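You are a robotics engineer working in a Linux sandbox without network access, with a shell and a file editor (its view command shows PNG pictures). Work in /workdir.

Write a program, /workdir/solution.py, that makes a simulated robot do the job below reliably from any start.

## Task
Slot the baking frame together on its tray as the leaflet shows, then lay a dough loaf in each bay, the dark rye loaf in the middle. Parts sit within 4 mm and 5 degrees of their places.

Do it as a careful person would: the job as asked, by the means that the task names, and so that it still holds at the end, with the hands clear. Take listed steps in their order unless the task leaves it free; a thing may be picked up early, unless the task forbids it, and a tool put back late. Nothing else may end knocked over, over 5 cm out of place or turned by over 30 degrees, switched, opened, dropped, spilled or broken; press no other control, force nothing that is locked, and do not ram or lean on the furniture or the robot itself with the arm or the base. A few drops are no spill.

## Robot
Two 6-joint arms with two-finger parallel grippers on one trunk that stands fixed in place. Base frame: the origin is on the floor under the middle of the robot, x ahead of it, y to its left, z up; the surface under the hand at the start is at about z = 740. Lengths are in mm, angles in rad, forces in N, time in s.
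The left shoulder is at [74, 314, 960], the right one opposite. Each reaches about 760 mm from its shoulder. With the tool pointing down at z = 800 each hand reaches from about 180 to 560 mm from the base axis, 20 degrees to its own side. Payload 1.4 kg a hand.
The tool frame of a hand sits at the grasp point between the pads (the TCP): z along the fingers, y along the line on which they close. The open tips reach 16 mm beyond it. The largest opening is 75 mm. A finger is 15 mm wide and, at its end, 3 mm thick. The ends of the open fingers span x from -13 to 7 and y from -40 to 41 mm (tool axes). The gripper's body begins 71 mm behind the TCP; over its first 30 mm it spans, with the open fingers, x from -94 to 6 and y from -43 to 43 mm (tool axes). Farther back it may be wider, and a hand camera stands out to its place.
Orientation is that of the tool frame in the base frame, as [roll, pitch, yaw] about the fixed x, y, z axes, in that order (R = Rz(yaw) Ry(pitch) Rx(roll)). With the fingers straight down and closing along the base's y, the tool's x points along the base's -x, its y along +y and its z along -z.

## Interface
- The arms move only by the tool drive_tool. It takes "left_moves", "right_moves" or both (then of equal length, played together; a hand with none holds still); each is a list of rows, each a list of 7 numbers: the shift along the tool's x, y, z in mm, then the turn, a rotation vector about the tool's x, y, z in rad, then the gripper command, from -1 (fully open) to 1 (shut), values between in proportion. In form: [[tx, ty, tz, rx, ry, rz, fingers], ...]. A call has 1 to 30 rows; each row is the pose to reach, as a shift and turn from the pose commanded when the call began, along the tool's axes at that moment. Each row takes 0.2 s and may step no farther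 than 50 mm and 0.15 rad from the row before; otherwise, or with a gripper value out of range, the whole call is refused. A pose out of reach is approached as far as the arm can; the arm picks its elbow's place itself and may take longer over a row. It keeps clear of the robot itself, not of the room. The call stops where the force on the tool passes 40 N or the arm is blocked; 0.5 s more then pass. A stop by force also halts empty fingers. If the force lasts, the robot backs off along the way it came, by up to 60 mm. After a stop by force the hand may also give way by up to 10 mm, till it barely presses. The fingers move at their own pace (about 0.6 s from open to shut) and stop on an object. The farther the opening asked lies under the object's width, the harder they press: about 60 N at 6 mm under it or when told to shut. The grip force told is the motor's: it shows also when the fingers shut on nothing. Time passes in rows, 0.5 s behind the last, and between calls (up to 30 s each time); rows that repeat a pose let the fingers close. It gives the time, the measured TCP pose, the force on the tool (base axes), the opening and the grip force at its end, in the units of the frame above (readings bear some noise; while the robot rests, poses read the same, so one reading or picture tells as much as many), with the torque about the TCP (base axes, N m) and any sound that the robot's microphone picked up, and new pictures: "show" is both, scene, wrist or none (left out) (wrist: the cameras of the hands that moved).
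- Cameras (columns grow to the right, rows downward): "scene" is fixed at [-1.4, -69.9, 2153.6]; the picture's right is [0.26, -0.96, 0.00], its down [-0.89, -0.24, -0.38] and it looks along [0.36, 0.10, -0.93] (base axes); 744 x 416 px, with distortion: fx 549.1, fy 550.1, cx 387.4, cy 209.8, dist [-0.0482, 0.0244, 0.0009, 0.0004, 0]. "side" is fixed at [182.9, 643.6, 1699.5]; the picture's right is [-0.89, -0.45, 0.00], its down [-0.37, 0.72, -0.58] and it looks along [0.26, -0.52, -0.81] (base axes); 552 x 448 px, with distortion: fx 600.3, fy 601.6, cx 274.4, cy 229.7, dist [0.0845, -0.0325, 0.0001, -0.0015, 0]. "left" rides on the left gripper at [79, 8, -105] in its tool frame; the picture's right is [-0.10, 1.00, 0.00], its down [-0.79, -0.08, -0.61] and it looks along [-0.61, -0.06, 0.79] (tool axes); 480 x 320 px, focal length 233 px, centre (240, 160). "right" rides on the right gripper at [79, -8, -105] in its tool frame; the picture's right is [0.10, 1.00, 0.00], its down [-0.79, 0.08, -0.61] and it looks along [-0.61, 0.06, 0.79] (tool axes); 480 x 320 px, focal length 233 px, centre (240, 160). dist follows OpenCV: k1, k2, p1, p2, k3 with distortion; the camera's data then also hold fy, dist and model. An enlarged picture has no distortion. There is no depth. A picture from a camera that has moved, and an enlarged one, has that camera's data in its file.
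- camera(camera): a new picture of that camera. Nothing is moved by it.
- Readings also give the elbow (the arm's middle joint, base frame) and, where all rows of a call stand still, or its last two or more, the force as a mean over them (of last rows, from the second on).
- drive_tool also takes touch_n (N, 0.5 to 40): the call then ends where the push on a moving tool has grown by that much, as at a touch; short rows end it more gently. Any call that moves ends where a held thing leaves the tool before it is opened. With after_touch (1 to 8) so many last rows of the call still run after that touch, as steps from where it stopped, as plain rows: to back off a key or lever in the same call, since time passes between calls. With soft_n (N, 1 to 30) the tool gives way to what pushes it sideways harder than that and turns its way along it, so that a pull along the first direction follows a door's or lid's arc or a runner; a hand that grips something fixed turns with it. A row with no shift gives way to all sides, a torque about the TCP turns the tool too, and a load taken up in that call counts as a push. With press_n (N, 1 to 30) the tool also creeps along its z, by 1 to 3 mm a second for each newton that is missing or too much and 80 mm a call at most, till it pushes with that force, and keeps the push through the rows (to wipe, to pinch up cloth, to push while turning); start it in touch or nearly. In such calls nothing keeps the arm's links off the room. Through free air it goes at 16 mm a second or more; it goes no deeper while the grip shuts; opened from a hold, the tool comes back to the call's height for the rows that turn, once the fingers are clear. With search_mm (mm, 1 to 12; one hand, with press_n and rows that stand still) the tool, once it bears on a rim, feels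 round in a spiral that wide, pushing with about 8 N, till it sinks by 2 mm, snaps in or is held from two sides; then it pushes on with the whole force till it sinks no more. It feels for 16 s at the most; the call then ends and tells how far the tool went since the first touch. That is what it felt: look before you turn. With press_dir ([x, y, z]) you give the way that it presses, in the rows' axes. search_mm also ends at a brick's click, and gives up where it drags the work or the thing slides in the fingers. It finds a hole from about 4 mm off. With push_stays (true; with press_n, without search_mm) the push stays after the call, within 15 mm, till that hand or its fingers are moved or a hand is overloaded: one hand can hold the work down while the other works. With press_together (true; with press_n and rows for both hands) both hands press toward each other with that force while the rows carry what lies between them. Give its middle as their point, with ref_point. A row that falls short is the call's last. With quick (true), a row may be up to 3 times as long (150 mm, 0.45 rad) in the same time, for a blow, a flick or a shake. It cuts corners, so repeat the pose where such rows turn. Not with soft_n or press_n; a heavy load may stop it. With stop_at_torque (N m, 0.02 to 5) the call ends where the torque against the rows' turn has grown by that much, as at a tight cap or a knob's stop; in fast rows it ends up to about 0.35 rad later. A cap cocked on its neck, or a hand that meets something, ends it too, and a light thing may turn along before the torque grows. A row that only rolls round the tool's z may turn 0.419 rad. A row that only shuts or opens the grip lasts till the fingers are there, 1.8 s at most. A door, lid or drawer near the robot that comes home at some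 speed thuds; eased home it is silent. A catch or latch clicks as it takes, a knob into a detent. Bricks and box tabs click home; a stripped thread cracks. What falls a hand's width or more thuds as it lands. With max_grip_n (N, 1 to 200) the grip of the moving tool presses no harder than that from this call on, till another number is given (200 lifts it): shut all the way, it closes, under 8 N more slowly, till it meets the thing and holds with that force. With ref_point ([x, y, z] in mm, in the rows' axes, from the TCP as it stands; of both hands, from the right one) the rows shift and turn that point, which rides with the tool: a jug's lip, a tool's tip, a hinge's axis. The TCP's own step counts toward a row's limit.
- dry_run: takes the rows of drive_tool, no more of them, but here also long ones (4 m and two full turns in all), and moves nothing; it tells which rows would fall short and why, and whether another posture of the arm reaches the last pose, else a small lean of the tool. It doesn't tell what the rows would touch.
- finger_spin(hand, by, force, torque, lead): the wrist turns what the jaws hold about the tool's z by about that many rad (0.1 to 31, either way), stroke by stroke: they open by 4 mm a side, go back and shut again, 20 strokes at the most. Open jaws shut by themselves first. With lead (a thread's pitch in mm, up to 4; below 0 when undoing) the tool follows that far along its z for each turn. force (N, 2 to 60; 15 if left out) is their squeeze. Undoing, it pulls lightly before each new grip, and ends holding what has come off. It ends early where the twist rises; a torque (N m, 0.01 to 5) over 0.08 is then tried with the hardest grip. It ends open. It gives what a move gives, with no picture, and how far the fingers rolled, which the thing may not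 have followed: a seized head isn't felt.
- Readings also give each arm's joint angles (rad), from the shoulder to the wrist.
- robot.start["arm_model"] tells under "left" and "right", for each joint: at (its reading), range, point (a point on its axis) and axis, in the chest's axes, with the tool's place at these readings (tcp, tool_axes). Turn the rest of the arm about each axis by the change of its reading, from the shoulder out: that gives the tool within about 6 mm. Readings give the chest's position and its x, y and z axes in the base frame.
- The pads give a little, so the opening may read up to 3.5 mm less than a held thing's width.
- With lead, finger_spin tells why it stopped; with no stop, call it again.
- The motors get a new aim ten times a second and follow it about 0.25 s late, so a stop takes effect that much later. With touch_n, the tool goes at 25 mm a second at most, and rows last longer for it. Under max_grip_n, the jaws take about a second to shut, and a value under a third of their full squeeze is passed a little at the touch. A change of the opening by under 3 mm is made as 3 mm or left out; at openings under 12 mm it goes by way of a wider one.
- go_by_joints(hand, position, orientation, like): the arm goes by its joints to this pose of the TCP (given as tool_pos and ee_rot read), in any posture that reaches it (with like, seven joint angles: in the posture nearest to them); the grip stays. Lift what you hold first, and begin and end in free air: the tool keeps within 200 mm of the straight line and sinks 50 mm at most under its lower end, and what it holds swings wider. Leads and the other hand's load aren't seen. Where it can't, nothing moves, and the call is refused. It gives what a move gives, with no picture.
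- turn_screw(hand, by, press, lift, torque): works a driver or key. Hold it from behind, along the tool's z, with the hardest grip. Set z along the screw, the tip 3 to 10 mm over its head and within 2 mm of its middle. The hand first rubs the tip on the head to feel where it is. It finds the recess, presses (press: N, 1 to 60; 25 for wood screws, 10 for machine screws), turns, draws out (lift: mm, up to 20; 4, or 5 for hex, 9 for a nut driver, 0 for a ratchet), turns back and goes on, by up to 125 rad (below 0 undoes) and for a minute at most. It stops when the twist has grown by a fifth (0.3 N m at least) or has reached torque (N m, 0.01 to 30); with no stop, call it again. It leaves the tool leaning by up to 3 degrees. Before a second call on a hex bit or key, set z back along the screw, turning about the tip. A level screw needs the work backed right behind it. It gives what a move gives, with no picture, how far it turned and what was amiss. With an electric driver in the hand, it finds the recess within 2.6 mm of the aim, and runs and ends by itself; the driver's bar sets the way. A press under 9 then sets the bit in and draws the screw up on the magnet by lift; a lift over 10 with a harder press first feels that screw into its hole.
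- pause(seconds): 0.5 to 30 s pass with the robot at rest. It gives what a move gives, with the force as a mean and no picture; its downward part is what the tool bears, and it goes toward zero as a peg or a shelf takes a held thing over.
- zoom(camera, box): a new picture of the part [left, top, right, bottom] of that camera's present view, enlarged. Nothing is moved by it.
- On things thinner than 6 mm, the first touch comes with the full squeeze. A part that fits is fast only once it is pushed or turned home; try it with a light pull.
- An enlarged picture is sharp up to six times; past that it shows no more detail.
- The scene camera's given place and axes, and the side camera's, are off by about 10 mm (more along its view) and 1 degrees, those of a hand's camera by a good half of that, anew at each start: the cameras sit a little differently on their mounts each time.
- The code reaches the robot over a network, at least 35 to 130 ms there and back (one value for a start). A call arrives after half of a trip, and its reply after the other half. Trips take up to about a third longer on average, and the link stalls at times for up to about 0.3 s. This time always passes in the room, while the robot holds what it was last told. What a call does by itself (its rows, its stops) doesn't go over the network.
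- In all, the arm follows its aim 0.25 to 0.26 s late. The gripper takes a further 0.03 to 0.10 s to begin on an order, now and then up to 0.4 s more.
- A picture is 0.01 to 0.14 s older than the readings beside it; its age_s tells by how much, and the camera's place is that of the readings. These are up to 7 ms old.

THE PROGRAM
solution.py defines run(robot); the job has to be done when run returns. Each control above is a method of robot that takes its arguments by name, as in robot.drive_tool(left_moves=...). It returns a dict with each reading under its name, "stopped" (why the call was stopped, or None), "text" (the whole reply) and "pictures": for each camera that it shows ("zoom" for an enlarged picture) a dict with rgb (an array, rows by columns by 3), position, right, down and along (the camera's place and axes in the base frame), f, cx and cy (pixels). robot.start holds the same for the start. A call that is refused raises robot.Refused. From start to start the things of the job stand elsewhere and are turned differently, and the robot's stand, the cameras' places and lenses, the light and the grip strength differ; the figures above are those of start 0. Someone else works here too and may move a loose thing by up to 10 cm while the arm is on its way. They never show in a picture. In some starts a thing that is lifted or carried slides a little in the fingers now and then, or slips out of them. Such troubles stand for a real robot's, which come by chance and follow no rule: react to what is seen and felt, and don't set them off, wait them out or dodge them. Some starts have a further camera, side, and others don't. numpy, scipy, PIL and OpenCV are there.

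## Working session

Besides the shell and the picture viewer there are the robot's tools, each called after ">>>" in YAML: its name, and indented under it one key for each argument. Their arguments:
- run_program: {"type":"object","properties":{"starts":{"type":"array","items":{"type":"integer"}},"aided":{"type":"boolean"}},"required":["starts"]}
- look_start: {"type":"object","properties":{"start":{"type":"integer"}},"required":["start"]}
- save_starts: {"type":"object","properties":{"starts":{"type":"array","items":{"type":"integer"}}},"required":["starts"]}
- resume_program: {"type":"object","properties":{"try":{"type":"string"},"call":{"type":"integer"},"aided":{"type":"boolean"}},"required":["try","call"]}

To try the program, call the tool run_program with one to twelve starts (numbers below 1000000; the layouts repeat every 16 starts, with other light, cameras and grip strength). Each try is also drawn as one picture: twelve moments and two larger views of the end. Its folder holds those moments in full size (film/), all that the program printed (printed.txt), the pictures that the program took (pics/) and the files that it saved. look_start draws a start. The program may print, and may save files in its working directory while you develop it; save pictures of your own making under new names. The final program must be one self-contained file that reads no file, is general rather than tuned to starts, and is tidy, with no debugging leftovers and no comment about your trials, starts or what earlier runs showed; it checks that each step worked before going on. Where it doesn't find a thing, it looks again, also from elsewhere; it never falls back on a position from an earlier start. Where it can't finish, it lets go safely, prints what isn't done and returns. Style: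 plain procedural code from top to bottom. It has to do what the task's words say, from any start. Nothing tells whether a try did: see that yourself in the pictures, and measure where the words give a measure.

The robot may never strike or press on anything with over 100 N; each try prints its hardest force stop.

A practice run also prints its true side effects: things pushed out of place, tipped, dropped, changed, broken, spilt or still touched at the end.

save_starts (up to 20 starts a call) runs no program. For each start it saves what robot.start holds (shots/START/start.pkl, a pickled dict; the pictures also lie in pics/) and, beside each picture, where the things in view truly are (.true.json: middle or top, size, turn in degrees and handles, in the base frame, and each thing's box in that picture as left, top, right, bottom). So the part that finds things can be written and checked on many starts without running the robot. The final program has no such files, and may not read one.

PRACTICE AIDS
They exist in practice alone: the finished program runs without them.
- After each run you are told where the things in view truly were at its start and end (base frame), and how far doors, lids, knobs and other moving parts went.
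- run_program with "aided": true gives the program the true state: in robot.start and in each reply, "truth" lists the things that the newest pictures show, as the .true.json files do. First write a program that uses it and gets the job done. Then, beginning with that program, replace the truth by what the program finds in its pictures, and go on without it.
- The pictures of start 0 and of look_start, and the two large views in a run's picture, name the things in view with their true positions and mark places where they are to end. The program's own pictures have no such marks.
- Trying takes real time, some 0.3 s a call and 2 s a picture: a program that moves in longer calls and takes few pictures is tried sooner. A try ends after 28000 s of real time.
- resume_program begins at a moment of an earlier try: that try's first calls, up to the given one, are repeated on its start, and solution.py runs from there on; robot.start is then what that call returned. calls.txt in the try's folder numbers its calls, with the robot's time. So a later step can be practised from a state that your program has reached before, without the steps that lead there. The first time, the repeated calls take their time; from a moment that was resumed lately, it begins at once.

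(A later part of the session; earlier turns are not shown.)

```bash
cd /workdir; cat > solution.py <<'E'
def rows(*ws):
    return [[0.0]*6+[1-2*w/75] for w in ws]
def run(robot):
    T = [0]
    def call(moves, **k):
        r = robot.drive_tool(right_moves=moves, **k); d = r["time_s"]-T[0]; T[0] = r["time_s"]
        if r["stopped"] and len(T) < 2: print(r["stopped"]); T.append(0)
        return "%.1f/%.1f" % (r["right_grip_width"], r["right_grip_force"]) + ("!" if r["stopped"] else "")
    def go(*ws, **k):
        return call(rows(*ws), **k)
    for target, pre in ((47, (62, 55, 50)), (45, (62, 55, 50)), (44, (62, 55, 48)), (44, ()), (43.5, (60, 52, 47)), (43, (62, 55, 50, 46.5))):
        out = []
        for k in range(7):
            go(70, 70, 70, 70, max_grip_n=200)
            s = go(*pre, *[target]*4)
            g = 1-2*target/75
            if k % 2: s += ">" + call([[0, 0, -z, 0, 0, 0, g] for z in (5, 15, 30, 40, 40)]) + ">" + call([[0, 0, z, 0, 0, 0, g] for z in (10, 25, 35, 40, 40)])
            elif target > 44: s += " +" + go(*[target-3.1]*3)
            out.append(s)
        print(target, pre, "  ".join(out))
    go(70, 70, 70, 70)
E
python - <<'E'
import pickle,glob,numpy as np
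n=0
for f in sorted(glob.glob('/workdir/runs/0[34]*/log.pkl')):
    if f[14:17]<'032': continue
    M,L=pickle.load(open(f,'rb'))
    for h in('left','right'):
        ms=[m for m in M if m['h']==h]
        for a,b,c in zip(ms,ms[1:],ms[2:]):
            if 38<a['w']<48 and 30<b['w']<a['w']-1 and abs(c['w']-b['w'])<3 and np.abs(b['q']-a['q']).max()>0.002: print(f[14:-8],b['c'],a['w'],b['w'],c['w'])
E
```

```text
033_start10 119 46.9 40.9 40.9
033_start10 191 47.1 41.4 41.4
033_start10 198 41.4 30.6 30.6
033_start10 297 44.4 42.3 42.3
033_start14 136 45.8 41.6 42.0
033_start14 221 46.9 42.2 42.4
033_start14 344 46.9 42.0 42.0
037_start178 45 46.6 41.6 42.9
041_start189 332 44.8 41.6 42.4
```

>>> resume_program:
  try: "043_start1018"
  call: 314
  aided: true

```text
start 1018: the program ran to its end; ended at 848 s after 129 calls; force stops 0; side effects: none; picture: runs/060_start1018/film.png
truly, at the start (base frame, mm): frame baking tray middle [369.0, -30.0, 748.0], turned -88.0 degrees; long frame side middle [499.0, -71.0, 767.0], turned -90.0 degrees; long frame side middle [539.0, -8.0, 767.0], turned -86.0 degrees; frame cross board middle [426.0, 176.0, 767.0], turned -1.0 degrees; frame cross board middle [383.0, 236.0, 767.0], turned -2.0 degrees; frame cross board middle [316.0, 285.0, 767.0], turned 2.0 degrees; frame cross board middle [398.0, 368.0, 767.0], turned 19.0 degrees; rye dough loaf middle [286.0, -309.0, 771.0], turned 141.0 degrees; white dough loaf middle [419.0, -330.0, 771.0], turned 13.0 degrees; white dough loaf middle [482.0, -445.0, 771.0], turned 102.0 degrees; floured loaf board middle [398.0, -379.0, 746.0], turned -88.0 degrees; baking frame leaflet middle [713.0, -117.0, 873.0], turned -103.0 degrees
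truly, at the end (base frame, mm): frame baking tray middle [369.0, -30.0, 748.0], turned -88.0 degrees; long frame side middle [433.0, -31.0, 771.0], turned -88.0 degrees; long frame side middle [306.0, -35.0, 771.0], turned -88.0 degrees; frame cross board middle [373.0, -165.0, 771.0], turned 2.0 degrees; frame cross board middle [368.0, 11.0, 772.0], turned 2.0 degrees; frame cross board middle [370.0, -76.0, 772.0], turned 2.0 degrees; frame cross board middle [365.0, 99.0, 771.0], turned 2.0 degrees; rye dough loaf middle [368.0, -33.0, 763.0], turned -178.0 degrees; white dough loaf middle [366.0, 55.0, 763.0], turned 2.0 degrees; white dough loaf middle [492.0, -472.0, 769.0], turned 96.0 degrees; floured loaf board middle [398.0, -379.0, 746.0], turned -88.0 degrees; baking frame leaflet middle [713.0, -117.0, 873.0], turned -103.0 degrees
stopped in row 6 (right hand): the held thing left the tool; the commanded pose is now the measured one
47 (62, 55, 50) 46.4/3.3 +44.3/5.0  46.7/3.1!>46.7/3.1>46.7/2.8  46.6/2.8 +44.4/5.1  46.8/3.0!>46.8/3.4>46.8/2.8  46.7/2.2! +44.4/3.9  46.3/2.0!>46.3/2.4>46.3/2.8  47.5/1.5 +43.8/2.8!
45 (62, 55, 50) 45.0/1.3! +41.8/3.8!  45.0/1.6!>44.8/0.0>44.8/0.1  44.8/0.1 +41.8/0.0  44.8/0.0>44.8/0.1>44.8/0.0  44.8/0.1 +41.8/0.0  44.8/0.1>44.8/0.1>44.8/0.2  44.8/0.0 +41.8/0.0
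44 (62, 55, 48) 43.8/0.1  43.8/0.1>43.8/0.0>43.8/0.0  43.8/0.0  43.8/0.0>43.8/0.0>43.8/0.0  44.2/0.0  44.2/0.1>44.2/0.2>44.2/0.0  44.2/0.1
44 () 44.2/0.0  44.2/0.0>44.2/0.1>44.2/0.0  44.2/0.0  44.2/0.0>44.2/0.0>44.2/0.0  44.2/0.2  44.2/0.0>44.2/0.2>44.2/0.0  44.2/0.1
43.5 (60, 52, 47) 43.1/0.0  43.1/0.1>43.1/0.0>43.1/0.0  43.0/0.0  43.0/0.1>43.0/0.0>43.0/0.0  43.0/0.0  43.0/0.2>43.0/0.1>43.0/0.1  43.0/0.1
43 (62, 55, 50, 46.5) 43.0/0.1  43.0/0.0>43.0/0.0>43.0/0.1  43.0/0.0  43.0/0.1>43.0/0.1>43.0/0.1  43.0/0.1  43.0/0.1>43.0/0.1>43.0/0.0  43.0/0.0
```

```bash
cd /workdir; cat > solution.py <<'E'
def rows(*ws):
    return [[0.0]*6+[1-2*w/75] for w in ws]
def run(robot):
    T = [0]
    def call(moves, **k):
        r = robot.drive_tool(right_moves=moves, **k); d = r["time_s"]-T[0]; T[0] = r["time_s"]
        return r["right_grip_width"], r["right_grip_force"], d, "%.1f/%.1f" % (r["right_grip_width"], r["right_grip_force"]) + ("!" if r["stopped"] else "")
    out = []
    for k in range(130):
        call(rows(70, 70, 70, 70))
        w, f, d, s = call(rows(*[42]*6), max_grip_n=5.0)
        if w < 42.7 or f < 3 or f > 7.6 or d > 3.7 or "!" in s:
            s += "(%.1fs)>" % d + call(rows(42, 42, 42))[3] + ">" + call(rows(42, 42, 42))[3]
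        else: s = "%.0f" % w
        out.append(s)
    print(" ".join(out))
    g = 1-2*42/75
    for k in range(4):
        call(rows(70, 70, 70, 70))
        call([[0, 0, -z, 0, 0, 0, -0.86] for z in (4, 8, 8)])
        print(call(rows(*[42]*6))[3], call([[0, 0, -z, 0, 0, 0, g] for z in (3, 6, 9, 9)])[3], call([[0, 0, z, 0, 0, 0, g] for z in (3, 6, 9, 9)])[3])
    call(rows(70, 70, 70, 70))
E
```

```text
(no output)
```

>>> resume_program:
  try: "043_start1018"
  call: 314
  aided: true

```text
start 1018: the program ran to its end; ended at 1315 s after 297 calls; force stops 0; side effects: none; picture: runs/061_start1018/film.png
truly, at the start (base frame, mm): frame baking tray middle [369.0, -30.0, 748.0], turned -88.0 degrees; long frame side middle [499.0, -71.0, 767.0], turned -90.0 degrees; long frame side middle [539.0, -8.0, 767.0], turned -86.0 degrees; frame cross board middle [426.0, 176.0, 767.0], turned -1.0 degrees; frame cross board middle [383.0, 236.0, 767.0], turned -2.0 degrees; frame cross board middle [316.0, 285.0, 767.0], turned 2.0 degrees; frame cross board middle [398.0, 368.0, 767.0], turned 19.0 degrees; rye dough loaf middle [286.0, -309.0, 771.0], turned 141.0 degrees; white dough loaf middle [419.0, -330.0, 771.0], turned 13.0 degrees; white dough loaf middle [482.0, -445.0, 771.0], turned 102.0 degrees; floured loaf board middle [398.0, -379.0, 746.0], turned -88.0 degrees; baking frame leaflet middle [713.0, -117.0, 873.0], turned -103.0 degrees
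truly, at the end (base frame, mm): frame baking tray middle [369.0, -30.0, 748.0], turned -88.0 degrees; long frame side middle [433.0, -31.0, 771.0], turned -88.0 degrees; long frame side middle [306.0, -35.0, 771.0], turned -88.0 degrees; frame cross board middle [373.0, -165.0, 771.0], turned 2.0 degrees; frame cross board middle [368.0, 11.0, 772.0], turned 2.0 degrees; frame cross board middle [370.0, -76.0, 772.0], turned 2.0 degrees; frame cross board middle [365.0, 99.0, 771.0], turned 2.0 degrees; rye dough loaf middle [368.0, -33.0, 763.0], turned -178.0 degrees; white dough loaf middle [366.0, 55.0, 763.0], turned 2.0 degrees; white dough loaf middle [470.0, -443.0, 771.0], turned 97.0 degrees; floured loaf board middle [398.0, -379.0, 746.0], turned -88.0 degrees; baking frame leaflet middle [713.0, -117.0, 873.0], turned -103.0 degrees
46 43 44 43 43 46 43 43 44 44 43 44 43 43 46 44 46 43 43 43.1/6.6(3.7s)>43.1/7.1>43.1/7.0 43 44 46 43 44 43 43 46 43.0/7.2(3.7s)>43.0/6.9>43.0/7.5 43 43.0/7.4(3.7s)>43.1/7.7>43.1/7.6 43 46 44 43 43 46 44 43 44 46 43 46 43 43 46 43 43.1/7.1(3.7s)>43.1/7.8>43.1/7.4 44 46 46 44 46 46 43 43 43 47 45 46 47 44 44 46 43.6/7.0(3.7s)>43.6/7.0>43.6/6.8 46 46 43.1/7.8(3.9s)>43.1/7.7>43.1/7.7 44 46 46.2/3.7(3.7s)>46.2/3.5>46.2/3.1 43 44 46 46 44 45 46 44 45 46 44 46 44 46 46 44 45 46 44 46 44 45 46 44 45 46 44 45 46 44 45 44 45 46 44 46 46 44 46 43.0/6.3(3.8s)>43.0/7.0>43.0/6.8 44 43 44 43 43 43 44 43 43 43 43 44 43 43 43 44 43 43 43
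43.2/6.3 43.2/6.6 43.2/5.7
43.9/4.9 43.9/5.3 43.9/5.0
43.7/5.8 43.7/5.4 43.7/5.4
43.6/5.7 43.6/5.9 43.6/5.5
```

```bash
cd /workdir && ls && ls dev && wc -l dev/p*.py && cat dev/build.sh
```

```text
dev
dev_bak_0956
dev_bak_1216
dev_bak_1305
dev_bak_ctx5
pics
runs
shots
solution.py
solution_025.py
solution_032.py
solution_042.py
start0
v
a1.py
a10.py
a11.py
a12.py
a13.py
a14.py
a2.py
a3.py
a4.py
a5.py
a6.py
a7.py
a8.py
a9.py
b1.py
b10.py
b11.py
b12.py
b13.py
b2.py
b3.py
b4.py
b5.py
b6.py
b7.py
b8.py
b9.py
base0.py
build.sh
c1.py
c2.py
c3.py
c4.py
c5.py
c6.py
c7.py
c8.py
cmp.py
d1.py
d2.py
dbg.py
ed.py
exp.py
exp_drop.py
exp_flip.py
exp_lean.py
exp_rye.py
exp_sweep.py
exp_wrongbay.py
fl.sh
kin0.py
le.sh
lg.sh
lib.py
ll.sh
mv.py
ob.py
p1.py
p2.py
p3.py
p4.py
p5.py
p6.py
p7.py
pc.py
s9.py
sh.py
slips.py
sol_015.py
summ.py
t1.py
t2.py
t3.py
t4.py
t5.py
t6.py
t7.py
t8.py
tr.py
unused.py
   219 dev/p1.py
   251 dev/p2.py
   183 dev/p3.py
   262 dev/p4.py
   485 dev/p5.py
   258 dev/p6.py
   705 dev/p7.py
    12 dev/pc.py
  2375 total
cd /workdir; if [ "$1" = final ]; then cat dev/p[0-9].py | grep -v '#DEV' > solution.py; else cat dev/p[0-9].py dev/dbg.py > solution.py; fi; [ "$1" = exp ] && cat dev/exp.py >> solution.py; python -c "import solution" && wc -l solution.py
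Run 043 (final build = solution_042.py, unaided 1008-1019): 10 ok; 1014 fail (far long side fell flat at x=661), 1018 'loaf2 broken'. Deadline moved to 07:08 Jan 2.
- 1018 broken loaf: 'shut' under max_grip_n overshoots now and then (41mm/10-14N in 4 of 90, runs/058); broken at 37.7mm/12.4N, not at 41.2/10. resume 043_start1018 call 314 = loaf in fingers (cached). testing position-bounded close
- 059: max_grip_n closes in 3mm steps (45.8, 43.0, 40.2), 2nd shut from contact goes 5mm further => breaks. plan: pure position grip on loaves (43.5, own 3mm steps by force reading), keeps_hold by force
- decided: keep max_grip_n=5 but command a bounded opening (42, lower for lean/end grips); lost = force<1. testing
```

```bash
cd /workdir && cat dev/p7.py
```

```text
# ---------------------------------------------------------------- taking and putting

LOAF_PATS = (49.0, LOAF_RELEASE) * 3  # they stop a loaf rocking and keep it midway between the fingers
LOAF_PINCH = 46.5
LOAF_LOOSE = 47.0  # fingers that stop wider than this have not got a proper hold
BOARD_RELEASE = THICK + 16
FLAT = np.array([1, 1, 0, 0, 0, 1])

# The heights at which a part is checked on its way down, how near it should be there, and how much height counts.
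STAGES = {"long": ((22, 2.5, 0.3), (3.5, 1.3, 0.4)),
          "cross": ((HEIGHT + 6, 1.8, 0.3), (SLOT_DEPTH + 6, 1.3, 0.3)),
          "white": ((40, 2.0, 0.3), (0, 1.4, 0.6)),
          "rye": ((40, 2.0, 0.3), (0, 1.4, 0.6))}


def aligned(T, other):
    """T or its half turn, whichever points more like the other pose; the parts look the same either way round."""
    return T @ HALF_TURN if T[:3, 0] @ other[:3, 0] < 0 else T


def offset(thing, goal):
    return step_between(goal, aligned(placed(thing), goal))


def let_go(world, arm, opening):
    thing, arm["held"] = arm["held"], None
    thing.update(T=placed(thing), parent=None, shape=SHAPES[thing["kind"]])
    set_fingers(world, arm, opening)


def withdraw(world, arm):
    if apply(arm["tool"]["T"], key_points(arm))[:, 2].min() < work_top(world) + 10:
        slide(world, arm, backed(arm["tool"]["T"], 40), 7, free=False)
    rise(world, arm)


def keeps_hold(world, arm):
    """Tells whether the thing is still between the fingers; if not, it is no longer known where it is."""
    thing = arm["held"]
    if thing and not 0.55 < arm["width"] / thing["shape"]["size"][abs(thing["T"][1, :3]).argmax()] < 1.3:
        SAY("DROPPED width %.1f" % arm["width"])  #DEV
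        world["things"] = others_than(world, thing)
        let_go(world, arm, min(OPEN, arm["width"] + 12))
        withdraw(world, arm)
    return arm["held"] is not None


def grip_pose(world, plan, height=0.0):
    """The tool's pose that high over its grip, or as low as the floor lets its open fingers go."""
    pose = stance(plan["thing"]) @ plan["take"]
    return backed(pose, max(height, 1 - height_over_floor(world, apply(pose, plan["points"]))))


def approach(world, plan):
    """Brings the open fingers round the thing. Tells whether it was where it should be and they got there."""
    arm, thing = plan["arm"], plan["thing"]
    if not travel(world, arm, grip_pose(world, plan, 60), plan["opening"]):
        return False
    look(world, arm, [thing], [thing])
    pose = grip_pose(world, plan, 2)
    if not is_seen(thing) or pose_costs(world, arm, thing, pose[None], plan["points"], 0.02)[0] == np.inf:
        return False
    tips = apply(stance(thing) @ plan["take"], plan["points"])[:, 2].min()
    for height in (corners(thing)[:, 2].max() + 7 - tips, 0):
        slide(world, arm, grip_pose(world, plan, height), 8, height > 0)
        look(world, arm)
        if not is_seen(thing, 0.45 if height else 0.3):
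            return False
        pose = grip_pose(world, plan, height)
        settle(world, arm, pose, 1.6, 0.3 if height else 0.8, 4, height > 0)
        if not height: SAY("grip miss %.1f" % miss(arm, pose, 1))  #DEV
        if miss(arm, pose, 0.3 if height else 1) > 8:
            return False
    return True


def loose_opening(pose):
    """The opening at which fingers in that pose just don't squeeze a loaf."""
    return np.linalg.norm(pose[:3, 1] * np.take(LOAF_SIZE, (1, 1, 2))) + 2.5


def tuck(world, arm):
    """Gets the lower of two leaning fingers under a loaf's belly: nearly shut, they go right down to the floor."""
    pose = arm["tool"]["T"]
    set_fingers(world, arm, loose_opening(pose), max_grip_n=LOAF_SQUEEZE)
    height = height_over_floor(world, apply(pose, gripper_points(arm["opening"])))
    slide(world, arm, raised(pose, -height - 8), 3, free=False)


def take(world, plan):
    """Shuts the fingers on the thing. Tells whether it is now between them."""
    arm, thing = plan["arm"], plan["thing"]
    if not approach(world, plan):
        return False
    if is_loaf(thing) and leans_far(plan):
        tuck(world, arm)
    set_fingers(world, arm, 0, max_grip_n=float(plan.get("squeeze", 200)))
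    if is_loaf(thing) and arm["width"] > LOAF_LOOSE:
        SAY("regrip w%.1f" % arm["width"])  #DEV
        set_fingers(world, arm, LOAF_RELEASE)
        set_fingers(world, arm, 0)
    slip = step_between(arm["tool"]["T"], stance(thing) @ plan["take"]) * (1, 0, 1, 0, 1, 0)
    thing.update(T=nudge(np.eye(4), slip) @ inverse(plan["held"]), parent=arm["tool"], level=False)
    if is_loaf(thing):
        shape, squash = thing["shape"], (1, (arm["width"] + 0.8) / LOAF_SIZE[1], 1)
        thing["shape"] = dict(shape, hull=shape["hull"] * squash, blocks=shape["blocks"] * squash)
    arm["held"] = thing
    DEV["held"] = inverse(plan["held"])  #DEV
    return keeps_hold(world, arm)


def ease_out(world, arm):
    """Begins to lift a board away from any neighbour that stands so close that it could be toppled."""
    board = arm["held"]
    outline = apply(placed(board), box(np.linspace(-0.5, 0.5, 30) * LENGTH[board["kind"]], (0,), (5, HEIGHT - 5)))
    shifts = np.outer((0, -6, 6, -12, 12, -18, 18), unit(placed(board)[:3, 1] * (1, 1, 0)))
    gaps = [distance_to(t, outline + shifts[:, None]).min(1) for t in others_than(world, board) if t["kind"] in LENGTH]
    shift = shifts[np.min(gaps + [np.full(len(shifts), 22)], 0).argmax()]
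    if shift.any() and not is_over_tray(world, board):
        SAY("ease out %s" % shift)  #DEV
        slide(world, arm, frame(shift + 20 * UP) @ arm["tool"]["T"], 6, free=False)


def watch(world, arm, around, widely=False):
    """Looks at the held thing and those around its goal, and follows what has slid. Tells whether all are there."""
    if not keeps_hold(world, arm):
        return False
    views = look(world, arm, [arm["held"]] + around, [arm["held"]] * widely)
    for thing in [t for t in [arm["held"]] + around if t["found"] < (0.45 if is_loaf(t) else 0.62) * t["shown"]]:
        before = dict(thing)
        follow_thing(world, views, thing, 6 if thing["parent"] else 3)
        SAY("stray %s %d/%d -> %d/%d %s" % (thing["kind"], before["found"], before["shown"], thing["found"], thing["shown"], fs(step_between(before["T"], thing["T"]))))  #DEV
        if thing["found"] < max(before["found"] + 0.1 * before["shown"], 0.4 * thing["shown"]):
            thing.update(before)
    return all(is_seen(t) for t in around if t["kind"] != "cross" and t["shown"] > 60)


def guide(world, arm, aim, around, within, upward):
    """Brings the loaded tool to the pose that aim() tells, by trimming and looking. Tells whether it got near."""
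    for _ in range(3):
        if not keeps_hold(world, arm) or (arm["tool"]["T"] - aim())[2, 3] > 9:
            return False
        if not (settle(world, arm, aim(), 0.55 * within, upward) and watch(world, arm, around)):
            return False
        SAY("z%d miss %.1f %s" % (placed(arm["held"])[2, 3], miss(arm, aim()), fs(step_between(aim() @ arm["held"]["T"], placed(arm["held"])))))  #DEV
        if miss(arm, aim()) < within:
            break
    return miss(arm, aim()) < within + 2


def skim(world, arm, pose):
    """Carries a loaf to above the pose just clear of the plank, so that it can't fall far. Tells whether it did."""
    first, last = arm["angles"], nearest_angles(arm, pose)[0]
    load = key_points(arm)
    poses = [true_pose(arm, first + share * (last - first)) for share in eased(250 * abs(last - first).max(), 28)]
    poses = np.array([raised(T, TABLE + PLANK_SIZE[2] + 22 - apply(T, load)[:, 2].min()) for T in poses])
    points = np.vstack([gripper_points(arm["width"]), *np.linspace(load[:4], load[4:], 7)])
    cost = pose_costs(world, arm, arm["held"], poses, points, 0.02, 0).max()
    SAY("skim %.1f" % cost)  #DEV
    if cost > 5 or not slide(world, arm, poses[0], 10, free=False):
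        return False
    short = max(0, (poses[0] - arm["tool"]["T"])[2, 3])
    SAY("short %.0f" % short)  #DEV
    path = [raised(T, height) for T, height in zip(poses, np.linspace(short, 0, len(poses)))]
    return follow(world, arm, [nearest_angles(arm, T)[0] for T in path], free=False)


def put(world, arm, goal, around):
    """Carries the held thing to the pose that goal() tells and lowers it there. Tells whether it got there.

    With no things around it, the goal is a spot on the bare table.
    """
    thing = arm["held"]

    def aim(height):
        pose = goal() @ inverse(thing["T"])
        if is_loaf(thing) and around:
            height += max(4, FRAME_TOP - apply(pose, FINGER_WAIST)[2])
        return raised(pose, max(height, goal()[2, 3] + 4 - apply(pose, gripper_points(arm["width"]))[:, 2].min()))

    skimmed = is_loaf(thing) and not around and skim(world, arm, aim(0))
    if not ((skimmed or (keeps_hold(world, arm) and travel(world, arm, aim(0)))) and watch(world, arm, around, True)):
        return False
    SAY("in hand " + fs(step_between(DEV["held"], thing["T"])) + " w%.1f" % arm["width"])  #DEV
    if pose_costs(world, arm, thing, aim(4)[None], gripper_points(20), 0.02)[0] == np.inf:
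        return False
    if not around:
        return slide(world, arm, aim(25), 8) and watch(world, arm, []) and slide(world, arm, aim(3), 4, free=False)
    for height, within, upward in STAGES[thing["kind"]]:
        if not (slide(world, arm, aim(height), 6) and guide(world, arm, lambda: aim(height), around, within, upward)):
            return False
    if thing["kind"] == "cross":
        if not dip(world, arm, aim(SLOT_DEPTH - 11)):
            return False
        SAY("dipped " + fs(step_between(raised(goal(), SLOT_DEPTH - 11), placed(thing))))  #DEV
        if not (slide(world, arm, aim(-2), 4, free=False) and watch(world, arm, around)):
            return False
        SAY("seated " + fs(step_between(goal(), placed(thing))))  #DEV
        return corners(thing)[::2, 2].max() - goal()[2, 3] < 12
    return True


def release(world, arm, floor, around):
    """Lets go of the held thing just over its floor and draws back. Tells whether it is seen to rest there."""
    thing = arm["held"]
    let_go(world, arm, (LOAF_RELEASE if around else 64) if is_loaf(thing) else BOARD_RELEASE)
    if is_loaf(thing) and around:
        set_fingers(world, arm, *LOAF_PATS)
    thing["T"] = upright(*middle(thing)[:2], floor, yaw_of(thing["T"]))
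    withdraw(world, arm)
    look(world, arm, [thing] + around, [thing])
    return is_seen(thing)


def set_down(world, arm):
    """Lowers what the hand holds till it rests on something, and lets go."""
    down = -arm["tool"]["T"][2, :3]
    depths = np.arange(0, max(1, height_over_floor(world, corners(arm["held"]))), 5)[:30]
    drive(world, arm, [[*(depth * down).tolist(), 0, 0, 0, 1] for depth in depths], touch_n=15)
    arm.update(command=arm["angles"], anchored=False)
    arm["held"]["doubtful"] = True
    let_go(world, arm, min(OPEN, arm["width"] + 14))
    withdraw(world, arm)


def set_aside(world, arm, homes):
    """Puts what the hand holds on one of the homes, or on another free spot that it can reach."""
    thing = arm["held"]
    spots = [spot @ end for spot in [*homes, *free_spots(world, thing)] for end in (np.eye(4), HALF_TURN)]
    if spots:
        costs = pose_costs(world, arm, thing, spots @ inverse(thing["T"]), gripper_points(arm["width"] + 16), 0.05)
        costs += [swing_cost(thing, placed(thing), spot) for spot in spots]
        costs += [np.linalg.norm(spot[:3, 3] - middle(thing)) / 200 for spot in spots]
        costs[2 * len(homes):] += 2
        spot = spots[costs.argmin()]
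        SAY("set aside %.1f %s" % (costs.min(), fmt(spot)))  #DEV
        if costs.min() == np.inf:
            travel(world, arm, frame(spot[:3, 3] - middle(thing)) @ arm["tool"]["T"])
        elif put(world, arm, lambda: spot, []):
            release(world, arm, spot[2, 3], [])
    if keeps_hold(world, arm):
        set_down(world, arm)


def carry(world, plan, goal, around):
    """Takes a thing to its goal and lets go. If that fails, it ends on the table and all is looked over again."""
    arm, thing = plan["arm"], plan["thing"]
    grip = stance(thing) @ plan["take"]
    make_way(world, arm)
    if take(world, plan):
        home = upright(*placed(thing)[:3, 3], yaw_of(placed(thing)))
        if not is_loaf(thing):
            ease_out(world, arm)
        for _ in range(3 if around else 1):
            if put(world, arm, lambda: goal() @ plan["end"], around) and release(world, arm, goal()[2, 3], around):
                SAY("left at " + fs(offset(thing, goal())))  #DEV
                return
            if not keeps_hold(world, arm):
                break
            SAY("PUT FAILED")  #DEV
            rise(world, arm)
            follow_work(world, arm)
        doubt_things(world)
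        if keeps_hold(world, arm):
            set_aside(world, arm, [home if around else goal()])
    doubt_things(world)
    arm["failed"].append(grip)
    withdraw(world, arm)
    SAY("SEARCH")  #DEV
    search(world, ("tray", thing["kind"]))


def stand_up(world, plan, homes):
    """One hand holds a fallen board up; the other takes it over and sets it down on its edge."""
    board, giver, taker = plan["thing"], plan["arm"], plan["taker"]
    grip = board["T"] @ plan["take"]
    make_way(world, giver)
    if take(world, plan) and travel(world, giver, plan["pose"] @ inverse(board["T"])) and watch(world, giver, [], True):
        costs = takeover_costs(world, taker, board, [placed(board)], [inverse(board["T"])], 0.1).ravel()
        giver["held"] = dict(board)
        board.update(T=placed(board), parent=None)
        SAY("takeover %.1f" % costs.min())  #DEV
        takeover = dict(pick(grips_for(board, True), costs.argmin()), arm=taker, thing=board)
        if costs.min() < np.inf and take(world, takeover):
            let_go(world, giver, OPEN)
            slide(world, giver, backed(giver["tool"]["T"], 60), free=False)
            make_way(world, taker)
            if keeps_hold(world, taker):
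                set_aside(world, taker, homes)
        else:
            withdraw(world, taker)
            make_way(world, giver)
            world["things"] = others_than(world, board)
    if keeps_hold(world, giver):
        world["things"] = others_than(world, board)
        travel(world, giver, grip)
        set_down(world, giver)
    giver["failed"].append(grip)
    withdraw(world, giver)
    SAY("SEARCH")  #DEV
    search(world, ("tray", board["kind"]))


def swivel(world, steps):
    """Turns a loaf where it lies, between open fingers."""
    arm, loaf = steps[0]["arm"], steps[0]["thing"]
    make_way(world, arm)
    if approach(world, steps[0]):
        for step in steps[1:]:
            arm["opening"] = 64.0
            slide(world, arm, grip_pose(world, step), 12, free=False)
        set_fingers(world, arm, OPEN)
    withdraw(world, arm)
    look_again(world, loaf)


def turn_over(world, plan):
    """Lifts an overturned loaf by one end, so that it hangs, and trails it down onto its flat side."""
< truncated lines 321-380 >
...the fingers find most room.
    """
    grips = grips_for(loaf, True)
    ways = ways_to_take(world, loaf, raised(goal, 40), dict(grips, cost=25 * (grips["take"][:, 2, 0] + 0.15) ** 2))
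    plan, step = plan_move(world, loaf, goal, raised(goal, LOAF_FALL), True, ways), offset(loaf, goal)
    SAY("== nudge " + desc(plan) + fs(step))  #DEV
    if plan["cost"] == np.inf:
        return
    arm, R = plan["arm"], (goal @ plan["end"] @ plan["held"])[:3, :3]
    lying = aligned(stance(loaf), goal)

    def station(along):
        return reach_into_bay(goal, R, apply(lying, (along, 0, LOAF_TIPS)))

    def on_loaf(pose):
        return apply(inverse(lying) @ pose, (-1, 0, 16))

    flat = loaf["level"] or loaf["overturned"]
    if not flat:
        places = [20 * np.sign(lying[2, 0])]
    elif sideways(step) > 3:
        ends = {end: on_loaf(station(38 * end)[0]) for end in (-1, 1)}
        end = min(ends, key=lambda e: abs(ends[e][1]) + width_share(ends[e][0]) * LOAF_SIZE[1] / 2)
        places = [38 * end, 22 * end, -22 * end, 0]
    else:
        places = [0]
    start, opening = station(places[0])
    make_way(world, arm)
    if not travel(world, arm, raised(start, 40), opening):
        return
    look(world, arm)
    slide(world, arm, raised(start, 40), 5)
    settle(world, arm, raised(start, 40), 1.0, 0.6, 4)
    for along in places:
        pose = station(along)[0]
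        if along != places[0]:
            slide(world, arm, raised(arm["tool"]["T"], 9), 5, free=False)
            slide(world, arm, raised(pose, 9), 5, free=False)
        slide(world, arm, pose, 5, free=False)
        look(world, arm)
        settle(world, arm, pose, 1.0, 0.6, 4, free=False)
        SAY("nudge miss " + fs(step_between(pose, arm["tool"]["T"])))  #DEV
        if miss(arm, pose, 1) > 6:
            break
        pinch = LOAF_PINCH * width_share(on_loaf(pose)[0]) * flat
        set_fingers(world, arm, *LOAF_PATS[:4 * flat], pinch, max_grip_n=LOAF_SQUEEZE)
        if along == places[-1]:
            ahead = (arm["tool"]["T"] - pose)[:3, 3] @ goal[:3, 0] + on_loaf(pose)[0]
            pose = reach_into_bay(goal, R, apply(goal, (ahead, 0, LOAF_TIPS)))[0]
            if miss(arm, pose, 1) > 6:
                slide(world, arm, pose, 3, free=False)
            settle(world, arm, pose, 0.8, 0.5, 4, free=False)
            SAY("nudged " + fs(step_between(pose, arm["tool"]["T"])) + " w%.1f" % arm["width"])  #DEV
        set_fingers(world, arm, LOAF_RELEASE)
        set_fingers(world, arm, *LOAF_PATS)
    withdraw(world, arm)


def follow_work(world, arm):
    """Finds the tray again if it has been moved, and takes what stands on it along."""
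    tray = of_kind(world, "tray")[0]
    if not is_seen(tray):
        views = fixed_views(world, QUARTERS[0])
        found = detect(views, "tray", [arm["held"]])
        if found:
            shift = aligned(found["T"], tray["T"]) @ inverse(tray["T"])
            for thing in [t for t in others_than(world, arm["held"]) if distance_to(tray, t["T"][:3, 3]) < 5]:
                thing["T"] = shift @ thing["T"]
                follow_thing(world, views, thing, 3)


# ---------------------------------------------------------------- the job

FRAME = [("long", y) for y in SLOTS["cross"]] + [("cross", x) for x in SLOTS["long"]]
BAYS = [("white", 88.0), ("rye", 0.0), ("white", -88.0)]
PLACES = FRAME + BAYS
MOST_TRIES = 16
MOST_RIGHTINGS = 10
MOST_SWIVELS = 4
NAMES = {"long": "long side", "cross": "cross board", "white": "white loaf", "rye": "rye loaf"}


def place_on_tray(world, kind, at):
    """Where the leaflet has the part: at tells how far from the middle of the tray."""
    T = of_kind(world, "tray")[0]["T"]
    tray = upright(*T[:2, 3], TABLE + TRAY_FLOOR, yaw_of(T) % np.pi)
    return tray @ (upright(0, at, 0, 0) if kind == "long" else upright(at, 0, 0, np.pi / 2))


def lies_at(world, thing, kind, at):
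    step = offset(thing, place_on_tray(world, kind, at))
    turned = np.linalg.norm(step[5 if is_loaf(thing) else 3:])
    return not thing["parent"] and np.hypot(step[0] / 1.5, step[1]) < 25 and turned < 0.6


def occupant(world, kind, at):
    return next((thing for thing in of_kind(world, kind) if lies_at(world, thing, kind, at)), None)


def misplacement(world, kind, at):
    """The step from the part's place on the tray to the part."""
    thing = occupant(world, kind, at)
    return offset(thing, place_on_tray(world, kind, at)) if thing and thing["level"] else np.full(6, np.inf)


def is_within(step, share=1.0):
    """Whether a misplacement is within that share of what the task allows."""
    return np.hypot(*step[:2]) <= 4 * share and abs(step[5]) <= 5 * DEG * share


def goal_for(world, kind, at):
    """The part's place, adapted to the long sides that stand already."""
    goal = place_on_tray(world, kind, at)
    sides = [(y, occupant(world, "long", y)) for y in SLOTS["cross"] if kind != "long" or y != at]
    sides = [nudge(place_on_tray(world, "long", y), offset(t, place_on_tray(world, "long", y))) for y, t in sides if t]
    if kind == "long":
        return nudge(goal, 0.6 * step_between(goal, sides[0] @ upright(0, 2 * at, 0, 0)) * FLAT) if sides else goal
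    if len(sides) < 2:
        return goal
    a, b = (apply(T, (at, 0, 0)) for T in sides)
    adapted = upright(*(a + b)[:2] / 2, goal[2, 3], np.arctan2(*(b - a)[[1, 0]]))
    return adapted @ frame((np.clip(step_between(adapted, goal)[0], -3, 3) * (kind in LOAVES), 0, 0))


def crosses_in(world):
    return sum(occupant(world, "cross", x) is not None for x in SLOTS["long"])


def is_seated(world, kind, at, slack):
    """Whether the part sits well enough to go on; slack widens the limit for a long side that can still swing."""
    thing = occupant(world, kind, at)
    if not thing or not thing["level"]:
        return False
    if kind != "long" or crosses_in(world) > 1:
        return True
    step = offset(thing, goal_for(world, kind, at))
    slots_off = max(abs(step[0]), abs(step[1]) + SLOTS["long"][-1] * abs(step[5]))
    return slots_off < slack * (4.5 if crosses_in(world) else 1.7)


def right_boards(world):
    """Tries to stand a fallen board up. Tells whether it did try."""
    for board in [t for t in of_kind(world, *LENGTH) if abs(t["T"][2, 2]) < 0.55]:
        if world["rightings"] < MOST_RIGHTINGS and (plan := plan_handover(world, board))["cost"] < np.inf:
            SAY("== stand up %s %s %s" % (board["kind"], desc(plan), fmt(plan["pose"])))  #DEV
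            vacant = [p for p in FRAME[:2] if p[0] == board["kind"] and not (occupant(world, *p) or crosses_in(world))]
            stand_up(world, plan, [goal_for(world, *place) for place in vacant])
            world["rightings"] += 2
            return True
    return False


def right_loaves(world):
    """Makes one move toward righting a loaf that fell on its back or into a wrong bay. Tells whether it made one."""
    for loaf in of_kind(world, *LOAVES):
        bay = next((bay for bay in BAYS if lies_at(world, loaf, *bay) and middle(loaf)[2] < FRAME_TOP - 15), None)
        if world["rightings"] >= MOST_RIGHTINGS or not (loaf["overturned"] or (bay and bay[0] != loaf["kind"])):
            continue
        if bay and sideways(offset(loaf, goal_for(world, *bay))) > 3:
            nudge_loaf(world, loaf, goal_for(world, *bay))
            look_again(world, loaf)
        elif not bay and (plan := plan_aside(world, loaf, END_GRIPS, 35))["cost"] < 25:
            SAY("== turn over %s %s" % (desc(plan), fmt(plan["spot"])))  #DEV
            turn_over(world, plan)
        elif (plan := plan_aside(world, loaf, bay_grips(loaf) if bay else GRIPS[loaf["kind"]], 6))["cost"] < np.inf:
            SAY("== aside %s %s" % (desc(plan), fmt(plan["spot"])))  #DEV
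            carry(world, plan, lambda: plan["spot"], [])
            look_again(world, loaf)
        else:
            continue
        world["rightings"] += 1
        return True
    return False


def fetch(world, detour):
    """Moves a thing to the detour's spot, but turns a loaf toward the arm if the fingers would lean too far on it."""
    loaf = detour["thing"]
    if is_loaf(loaf) and leans_far(detour) and not is_over_tray(world, loaf) and world["swivels"] < MOST_SWIVELS:
        if len(steps := plan_swivel(world, detour["arm"], loaf)) > 1:
            SAY("== swivel " + " ".join(step["note"] for step in steps))  #DEV
            world["swivels"] += 1
            swivel(world, steps)
            return
    carry(world, detour, lambda: detour["spot"], [])


def bring(world, kind, at):
    """Makes one move toward filling a place."""
    if lacking(world, (kind,)):
        search(world, ("tray", kind))
        if not of_kind(world, "tray") or is_seated(world, kind, at, 1):
            return
    if right_boards(world) or (kind in LOAVES and right_loaves(world)):
        return
    there, goal = occupant(world, kind, at), goal_for(world, kind, at)
    if there and kind == "long" and crosses_in(world):
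        drag(world, there, goal, of_kind(world, "tray"))
        return
    if there and is_loaf(there) and middle(there)[2] < FRAME_TOP:
        nudge_loaf(world, there, goal)
        look_again(world, there)
        return
    used = [occupant(world, *place) for place in PLACES if place != (kind, at)]
    things = [t for t in others_than(world, *used) if t["kind"] == kind and stance(t)[2, 2] >= 0.55]
    things = [there] if there else [t for t in things if is_over_tray(world, t)] or things
    if not things:
        return
    goal = raised(goal, LOAF_FALL * (kind in LOAVES))
    plan = plan_direct(world, things, goal, kind in LOAVES)
    SAY("== %s %s %s" % (kind, at, desc(plan)))  #DEV
    if plan["cost"] > 18:
        make_way(world, None)
        find_plank(world, overview(world))
        for thing in things:
            peek(world, handiest_arm(world, thing), middle(thing), 0, [thing])
        plan, detour = (planner(world, things, goal, kind in LOAVES) for planner in (plan_direct, plan_detour))
        SAY("== detour %s %s" % (desc(detour), fmt(detour.get("spot", goal))))  #DEV
        if detour["cost"] + 8 < plan["cost"]:
            fetch(world, detour)
            return
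    if plan["cost"] < np.inf:
        around = of_kind(world, "tray") + [t for t in used if t and not is_loaf(t)]
        carry(world, plan, lambda: goal_for(world, kind, at), around)


def centre_frame(world):
    """Drags the assembled frame toward the middle of the tray, if it stands off that. Tells whether it did."""
    steps = {place: misplacement(world, *place) for place in FRAME}
    if world["drags"] >= 4 or all(is_within(step, 0.65 + 0.08 * world["drags"]) for step in steps.values()):
        return False
    world["drags"] += 1
    worst = max((FRAME[2], FRAME[-1]), key=lambda p: np.hypot(*steps[p][:2]) + SLOTS["cross"][1] * abs(steps[p][5]))
    around = of_kind(world, "tray") + [occupant(world, *place) for place in FRAME if place != worst]
    drag(world, occupant(world, *worst), place_on_tray(world, *worst), around)
    return True


def touch_up(world):
    """Nudges the loaves that lie well off their places and the middle of their bays. Tells whether there were any."""
    crooked = [bay for bay in BAYS if occupant(world, *bay) and not is_within(misplacement(world, *bay), 0.72)
               and not is_within(offset(occupant(world, *bay), goal_for(world, *bay)), 0.3)]
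    for place in crooked:
        nudge_loaf(world, occupant(world, *place), goal_for(world, *place))
    return bool(crooked)


def inspect(world):
    """Looks the work over closely with all cameras."""
    search(world, ("tray",))
    for tray in of_kind(world, "tray"):
        SAY("before  " + " ".join("%s(%.1f %.1f %.1f)" % (p[0][0], *(misplacement(world, *p)[[0, 1, 5]] / (1, 1, DEG))) for p in PLACES))  #DEV
        views = [peek(world, arm, middle(tray), 0, [tray]) for arm in world["arms"]]
        make_way(world, None)
        refresh(world, views + fixed_views(world, surroundings([tray])))
        SAY("inspect " + " ".join("%s(%.1f %.1f %.1f)" % (p[0][0], *(misplacement(world, *p)[[0, 1, 5]] / (1, 1, DEG))) for p in PLACES))  #DEV


def assemble(world):
    """Fills the places in their order, and goes back to any whose part doesn't sit well."""
    tries = dict.fromkeys(PLACES + [None], 0)
    inspected = False
    while of_kind(world, "tray"):
        places = FRAME + sorted((bay for bay in BAYS if tries[bay] < MOST_TRIES), key=lambda bay: tries[bay] // 4)
        place = next((p for p in places if not is_seated(world, *p, 1 + 0.1 * min(8, tries[p]))), None)
        if place is None and not inspected:
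            inspect(world)
            inspected = True
            continue
        tries[place] += 1
        if tries[place] > (MOST_TRIES if place else MOST_TRIES / 2):
            return
        inspected = False
        if place in FRAME:
            bring(world, *place)
        elif centre_frame(world):
            inspect(world)
        elif place:
            bring(world, *place)
        elif not touch_up(world):
            return


def report(world):
    if not of_kind(world, "tray"):
        print("Not done: the tray was not found.")
        return
    steps = [(kind, at, misplacement(world, kind, at)) for kind, at in PLACES]
    SAY("FINAL " + " ".join("%s(%.1f %.1f %.1f)" % (k[0], s[0], s[1], s[5] / DEG) for k, _, s in steps))  #DEV
    undone = ["the %s %+.0f mm from the tray's middle" % (NAMES[kind], at)
              for kind, at, step in steps if not is_within(step)]
    if undone:
        print("Not in place: " + "; ".join(undone) + ".")
    else:
        print("The frame is together and the loaves are in their bays.")


def run(robot):
    start = robot.start
    world = dict(robot=robot, arms=[make_arm(start, hand) for hand in SIDE], things=[], planks=[], cameras=[],
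                 drags=0, rightings=0, swivels=0, begun=False)
    for name in ("scene", "side"):
        if name in start["pictures"]:
            picture = start["pictures"][name]
            camera = node(camera_pose(picture), spread((8, 8, 15), 0.7), name=name, gains=colour_cast([picture]))
            camera["whole"] = make_view(picture, camera)
            world["cameras"].append(camera)
    DEV["w"] = world  #DEV
    try:
        make_way(world, None)
        calibrate_fixed(world)
        for arm in world["arms"]:
            calibrate_arm(world, arm)
        if lacking(world, ("tray", "long", "cross")):
            search(world, ("tray", "long", "cross"))
        if of_kind(world, "tray"):
            ground = surroundings(of_kind(world, "tray", "long", "cross") + world["planks"], 20)
            world.update(ground=Delaunay(ground[:, :2]), begun=True)
            assemble(world)
    except (robot.Refused, np.linalg.LinAlgError) as trouble:
        print("Had to stop:", trouble)
        for arm in world["arms"]:
            if arm["held"]:
                set_down(world, arm)
    make_way(world, None)
    report(world)
```

```bash
cd /workdir && sed -n 318,384p dev/p7.py
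```

```text
def turn_over(world, plan):
    """Lifts an overturned loaf by one end, so that it hangs, and trails it down onto its flat side."""
    loaf, arm, spot = plan["thing"], plan["arm"], plan["spot"]
    grip, pose = stance(loaf) @ plan["take"], raised(spot, 4) @ plan["end"] @ plan["held"]
    ahead = (apply(pose, 12 * UP) - spot[:3, 3]) * (1, 1, 0)
    height = 36 + np.linalg.norm(ahead)
    arc = [frame(100 * (share - 1) * unit(ahead) + height * (1 - share ** 2) * UP) @ pose for share in eased(130, 7)]
    make_way(world, arm)
    if take(world, plan):
        loaf["T"] = frame((0, 0, 32), turn((0, np.pi / 2, 0))) @ frame(-UP * LOAF_SIZE[2] / 2)
        if travel(world, arm, arc[0]) and slide(world, arm, arc[0], 6):
            follow(world, arm, [nearest_angles(arm, T)[0] for T in arc], free=False)
            loaf["T"] = inverse(plan["held"])
    if keeps_hold(world, arm):
        set_down(world, arm)
    arm["failed"].append(grip)
    withdraw(world, arm)
    look_again(world, loaf)


def drag(world, board, goal, around):
    """Shifts the assembled frame on the tray by one of its cross boards."""
    plan = plan_move(world, board, board["T"], goal, snug=True)
    SAY("== drag " + desc(plan) + fs(offset(board, goal)))  #DEV
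    if plan["cost"] == np.inf:
        return
    arm = plan["arm"]

    def aim():
        return raised(aligned(goal, placed(board)), 2) @ inverse(board["T"])

    make_way(world, arm)
    if take(world, plan) and slide(world, arm, aim(), 3, free=False):
        guide(world, arm, aim, around, 1.2, 0.45)
    if keeps_hold(world, arm):
        let_go(world, arm, THICK + 12)
    withdraw(world, arm)
    look(world, arm, around, [board] + [t for t in around if t["kind"] != "tray"])


def reach_into_bay(goal, R, point):
    """The tool, turned by R, with its tips as near the point as the bay allows, and its widest opening there."""
    x, _, z = apply(inverse(goal), point)
    pose = frame(apply(goal, (x, 0, z)) - R @ (-1, 0, 16), R)
    pose = raised(pose, max(0, FRAME_TOP - apply(pose, FINGER_WAIST)[2]))
    outline = np.vstack([np.linspace((6, 0, 16), (6, 0, -24), 20), np.linspace((-8, 0, 16), (-35, 0, -24), 20)])
    x, _, z = apply(inverse(goal) @ pose, outline).T
    x, end = x[z < HEIGHT + 1], SLOTS["cross"][1] - THICK / 2 - 2.5
    shift = np.clip(0, -end - x.min(initial=0), end - x.max(initial=0))
    return frame(shift * goal[:3, 0]) @ pose, LOAF_RELEASE + min(12, 0.4 * (apply(pose, FINGER_WAIST)[2] - FRAME_TOP))


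def sideways(step):
    """How far a loaf that is off its place by this step stands out toward a side of its bay."""
    return abs(step[1]) + 25 * abs(step[5])


def nudge_loaf(world, loaf, goal):
    """Reaches into the bay on both sides of a loaf, pinches it lightly and slides it to the bay's middle.

    A loaf that is propped on the frame is taken by its upper half. One that lies to a side is first pinched
    straight at several places, beginning at the end beside which the fingers find most room.
    """
    grips = grips_for(loaf, True)
    ways = ways_to_take(world, loaf, raised(goal, 40), dict(grips, cost=25 * (grips["take"][:, 2, 0] + 0.15) ** 2))
    plan, step = plan_move(world, loaf, goal, raised(goal, LOAF_FALL), True, ways), offset(loaf, goal)
```

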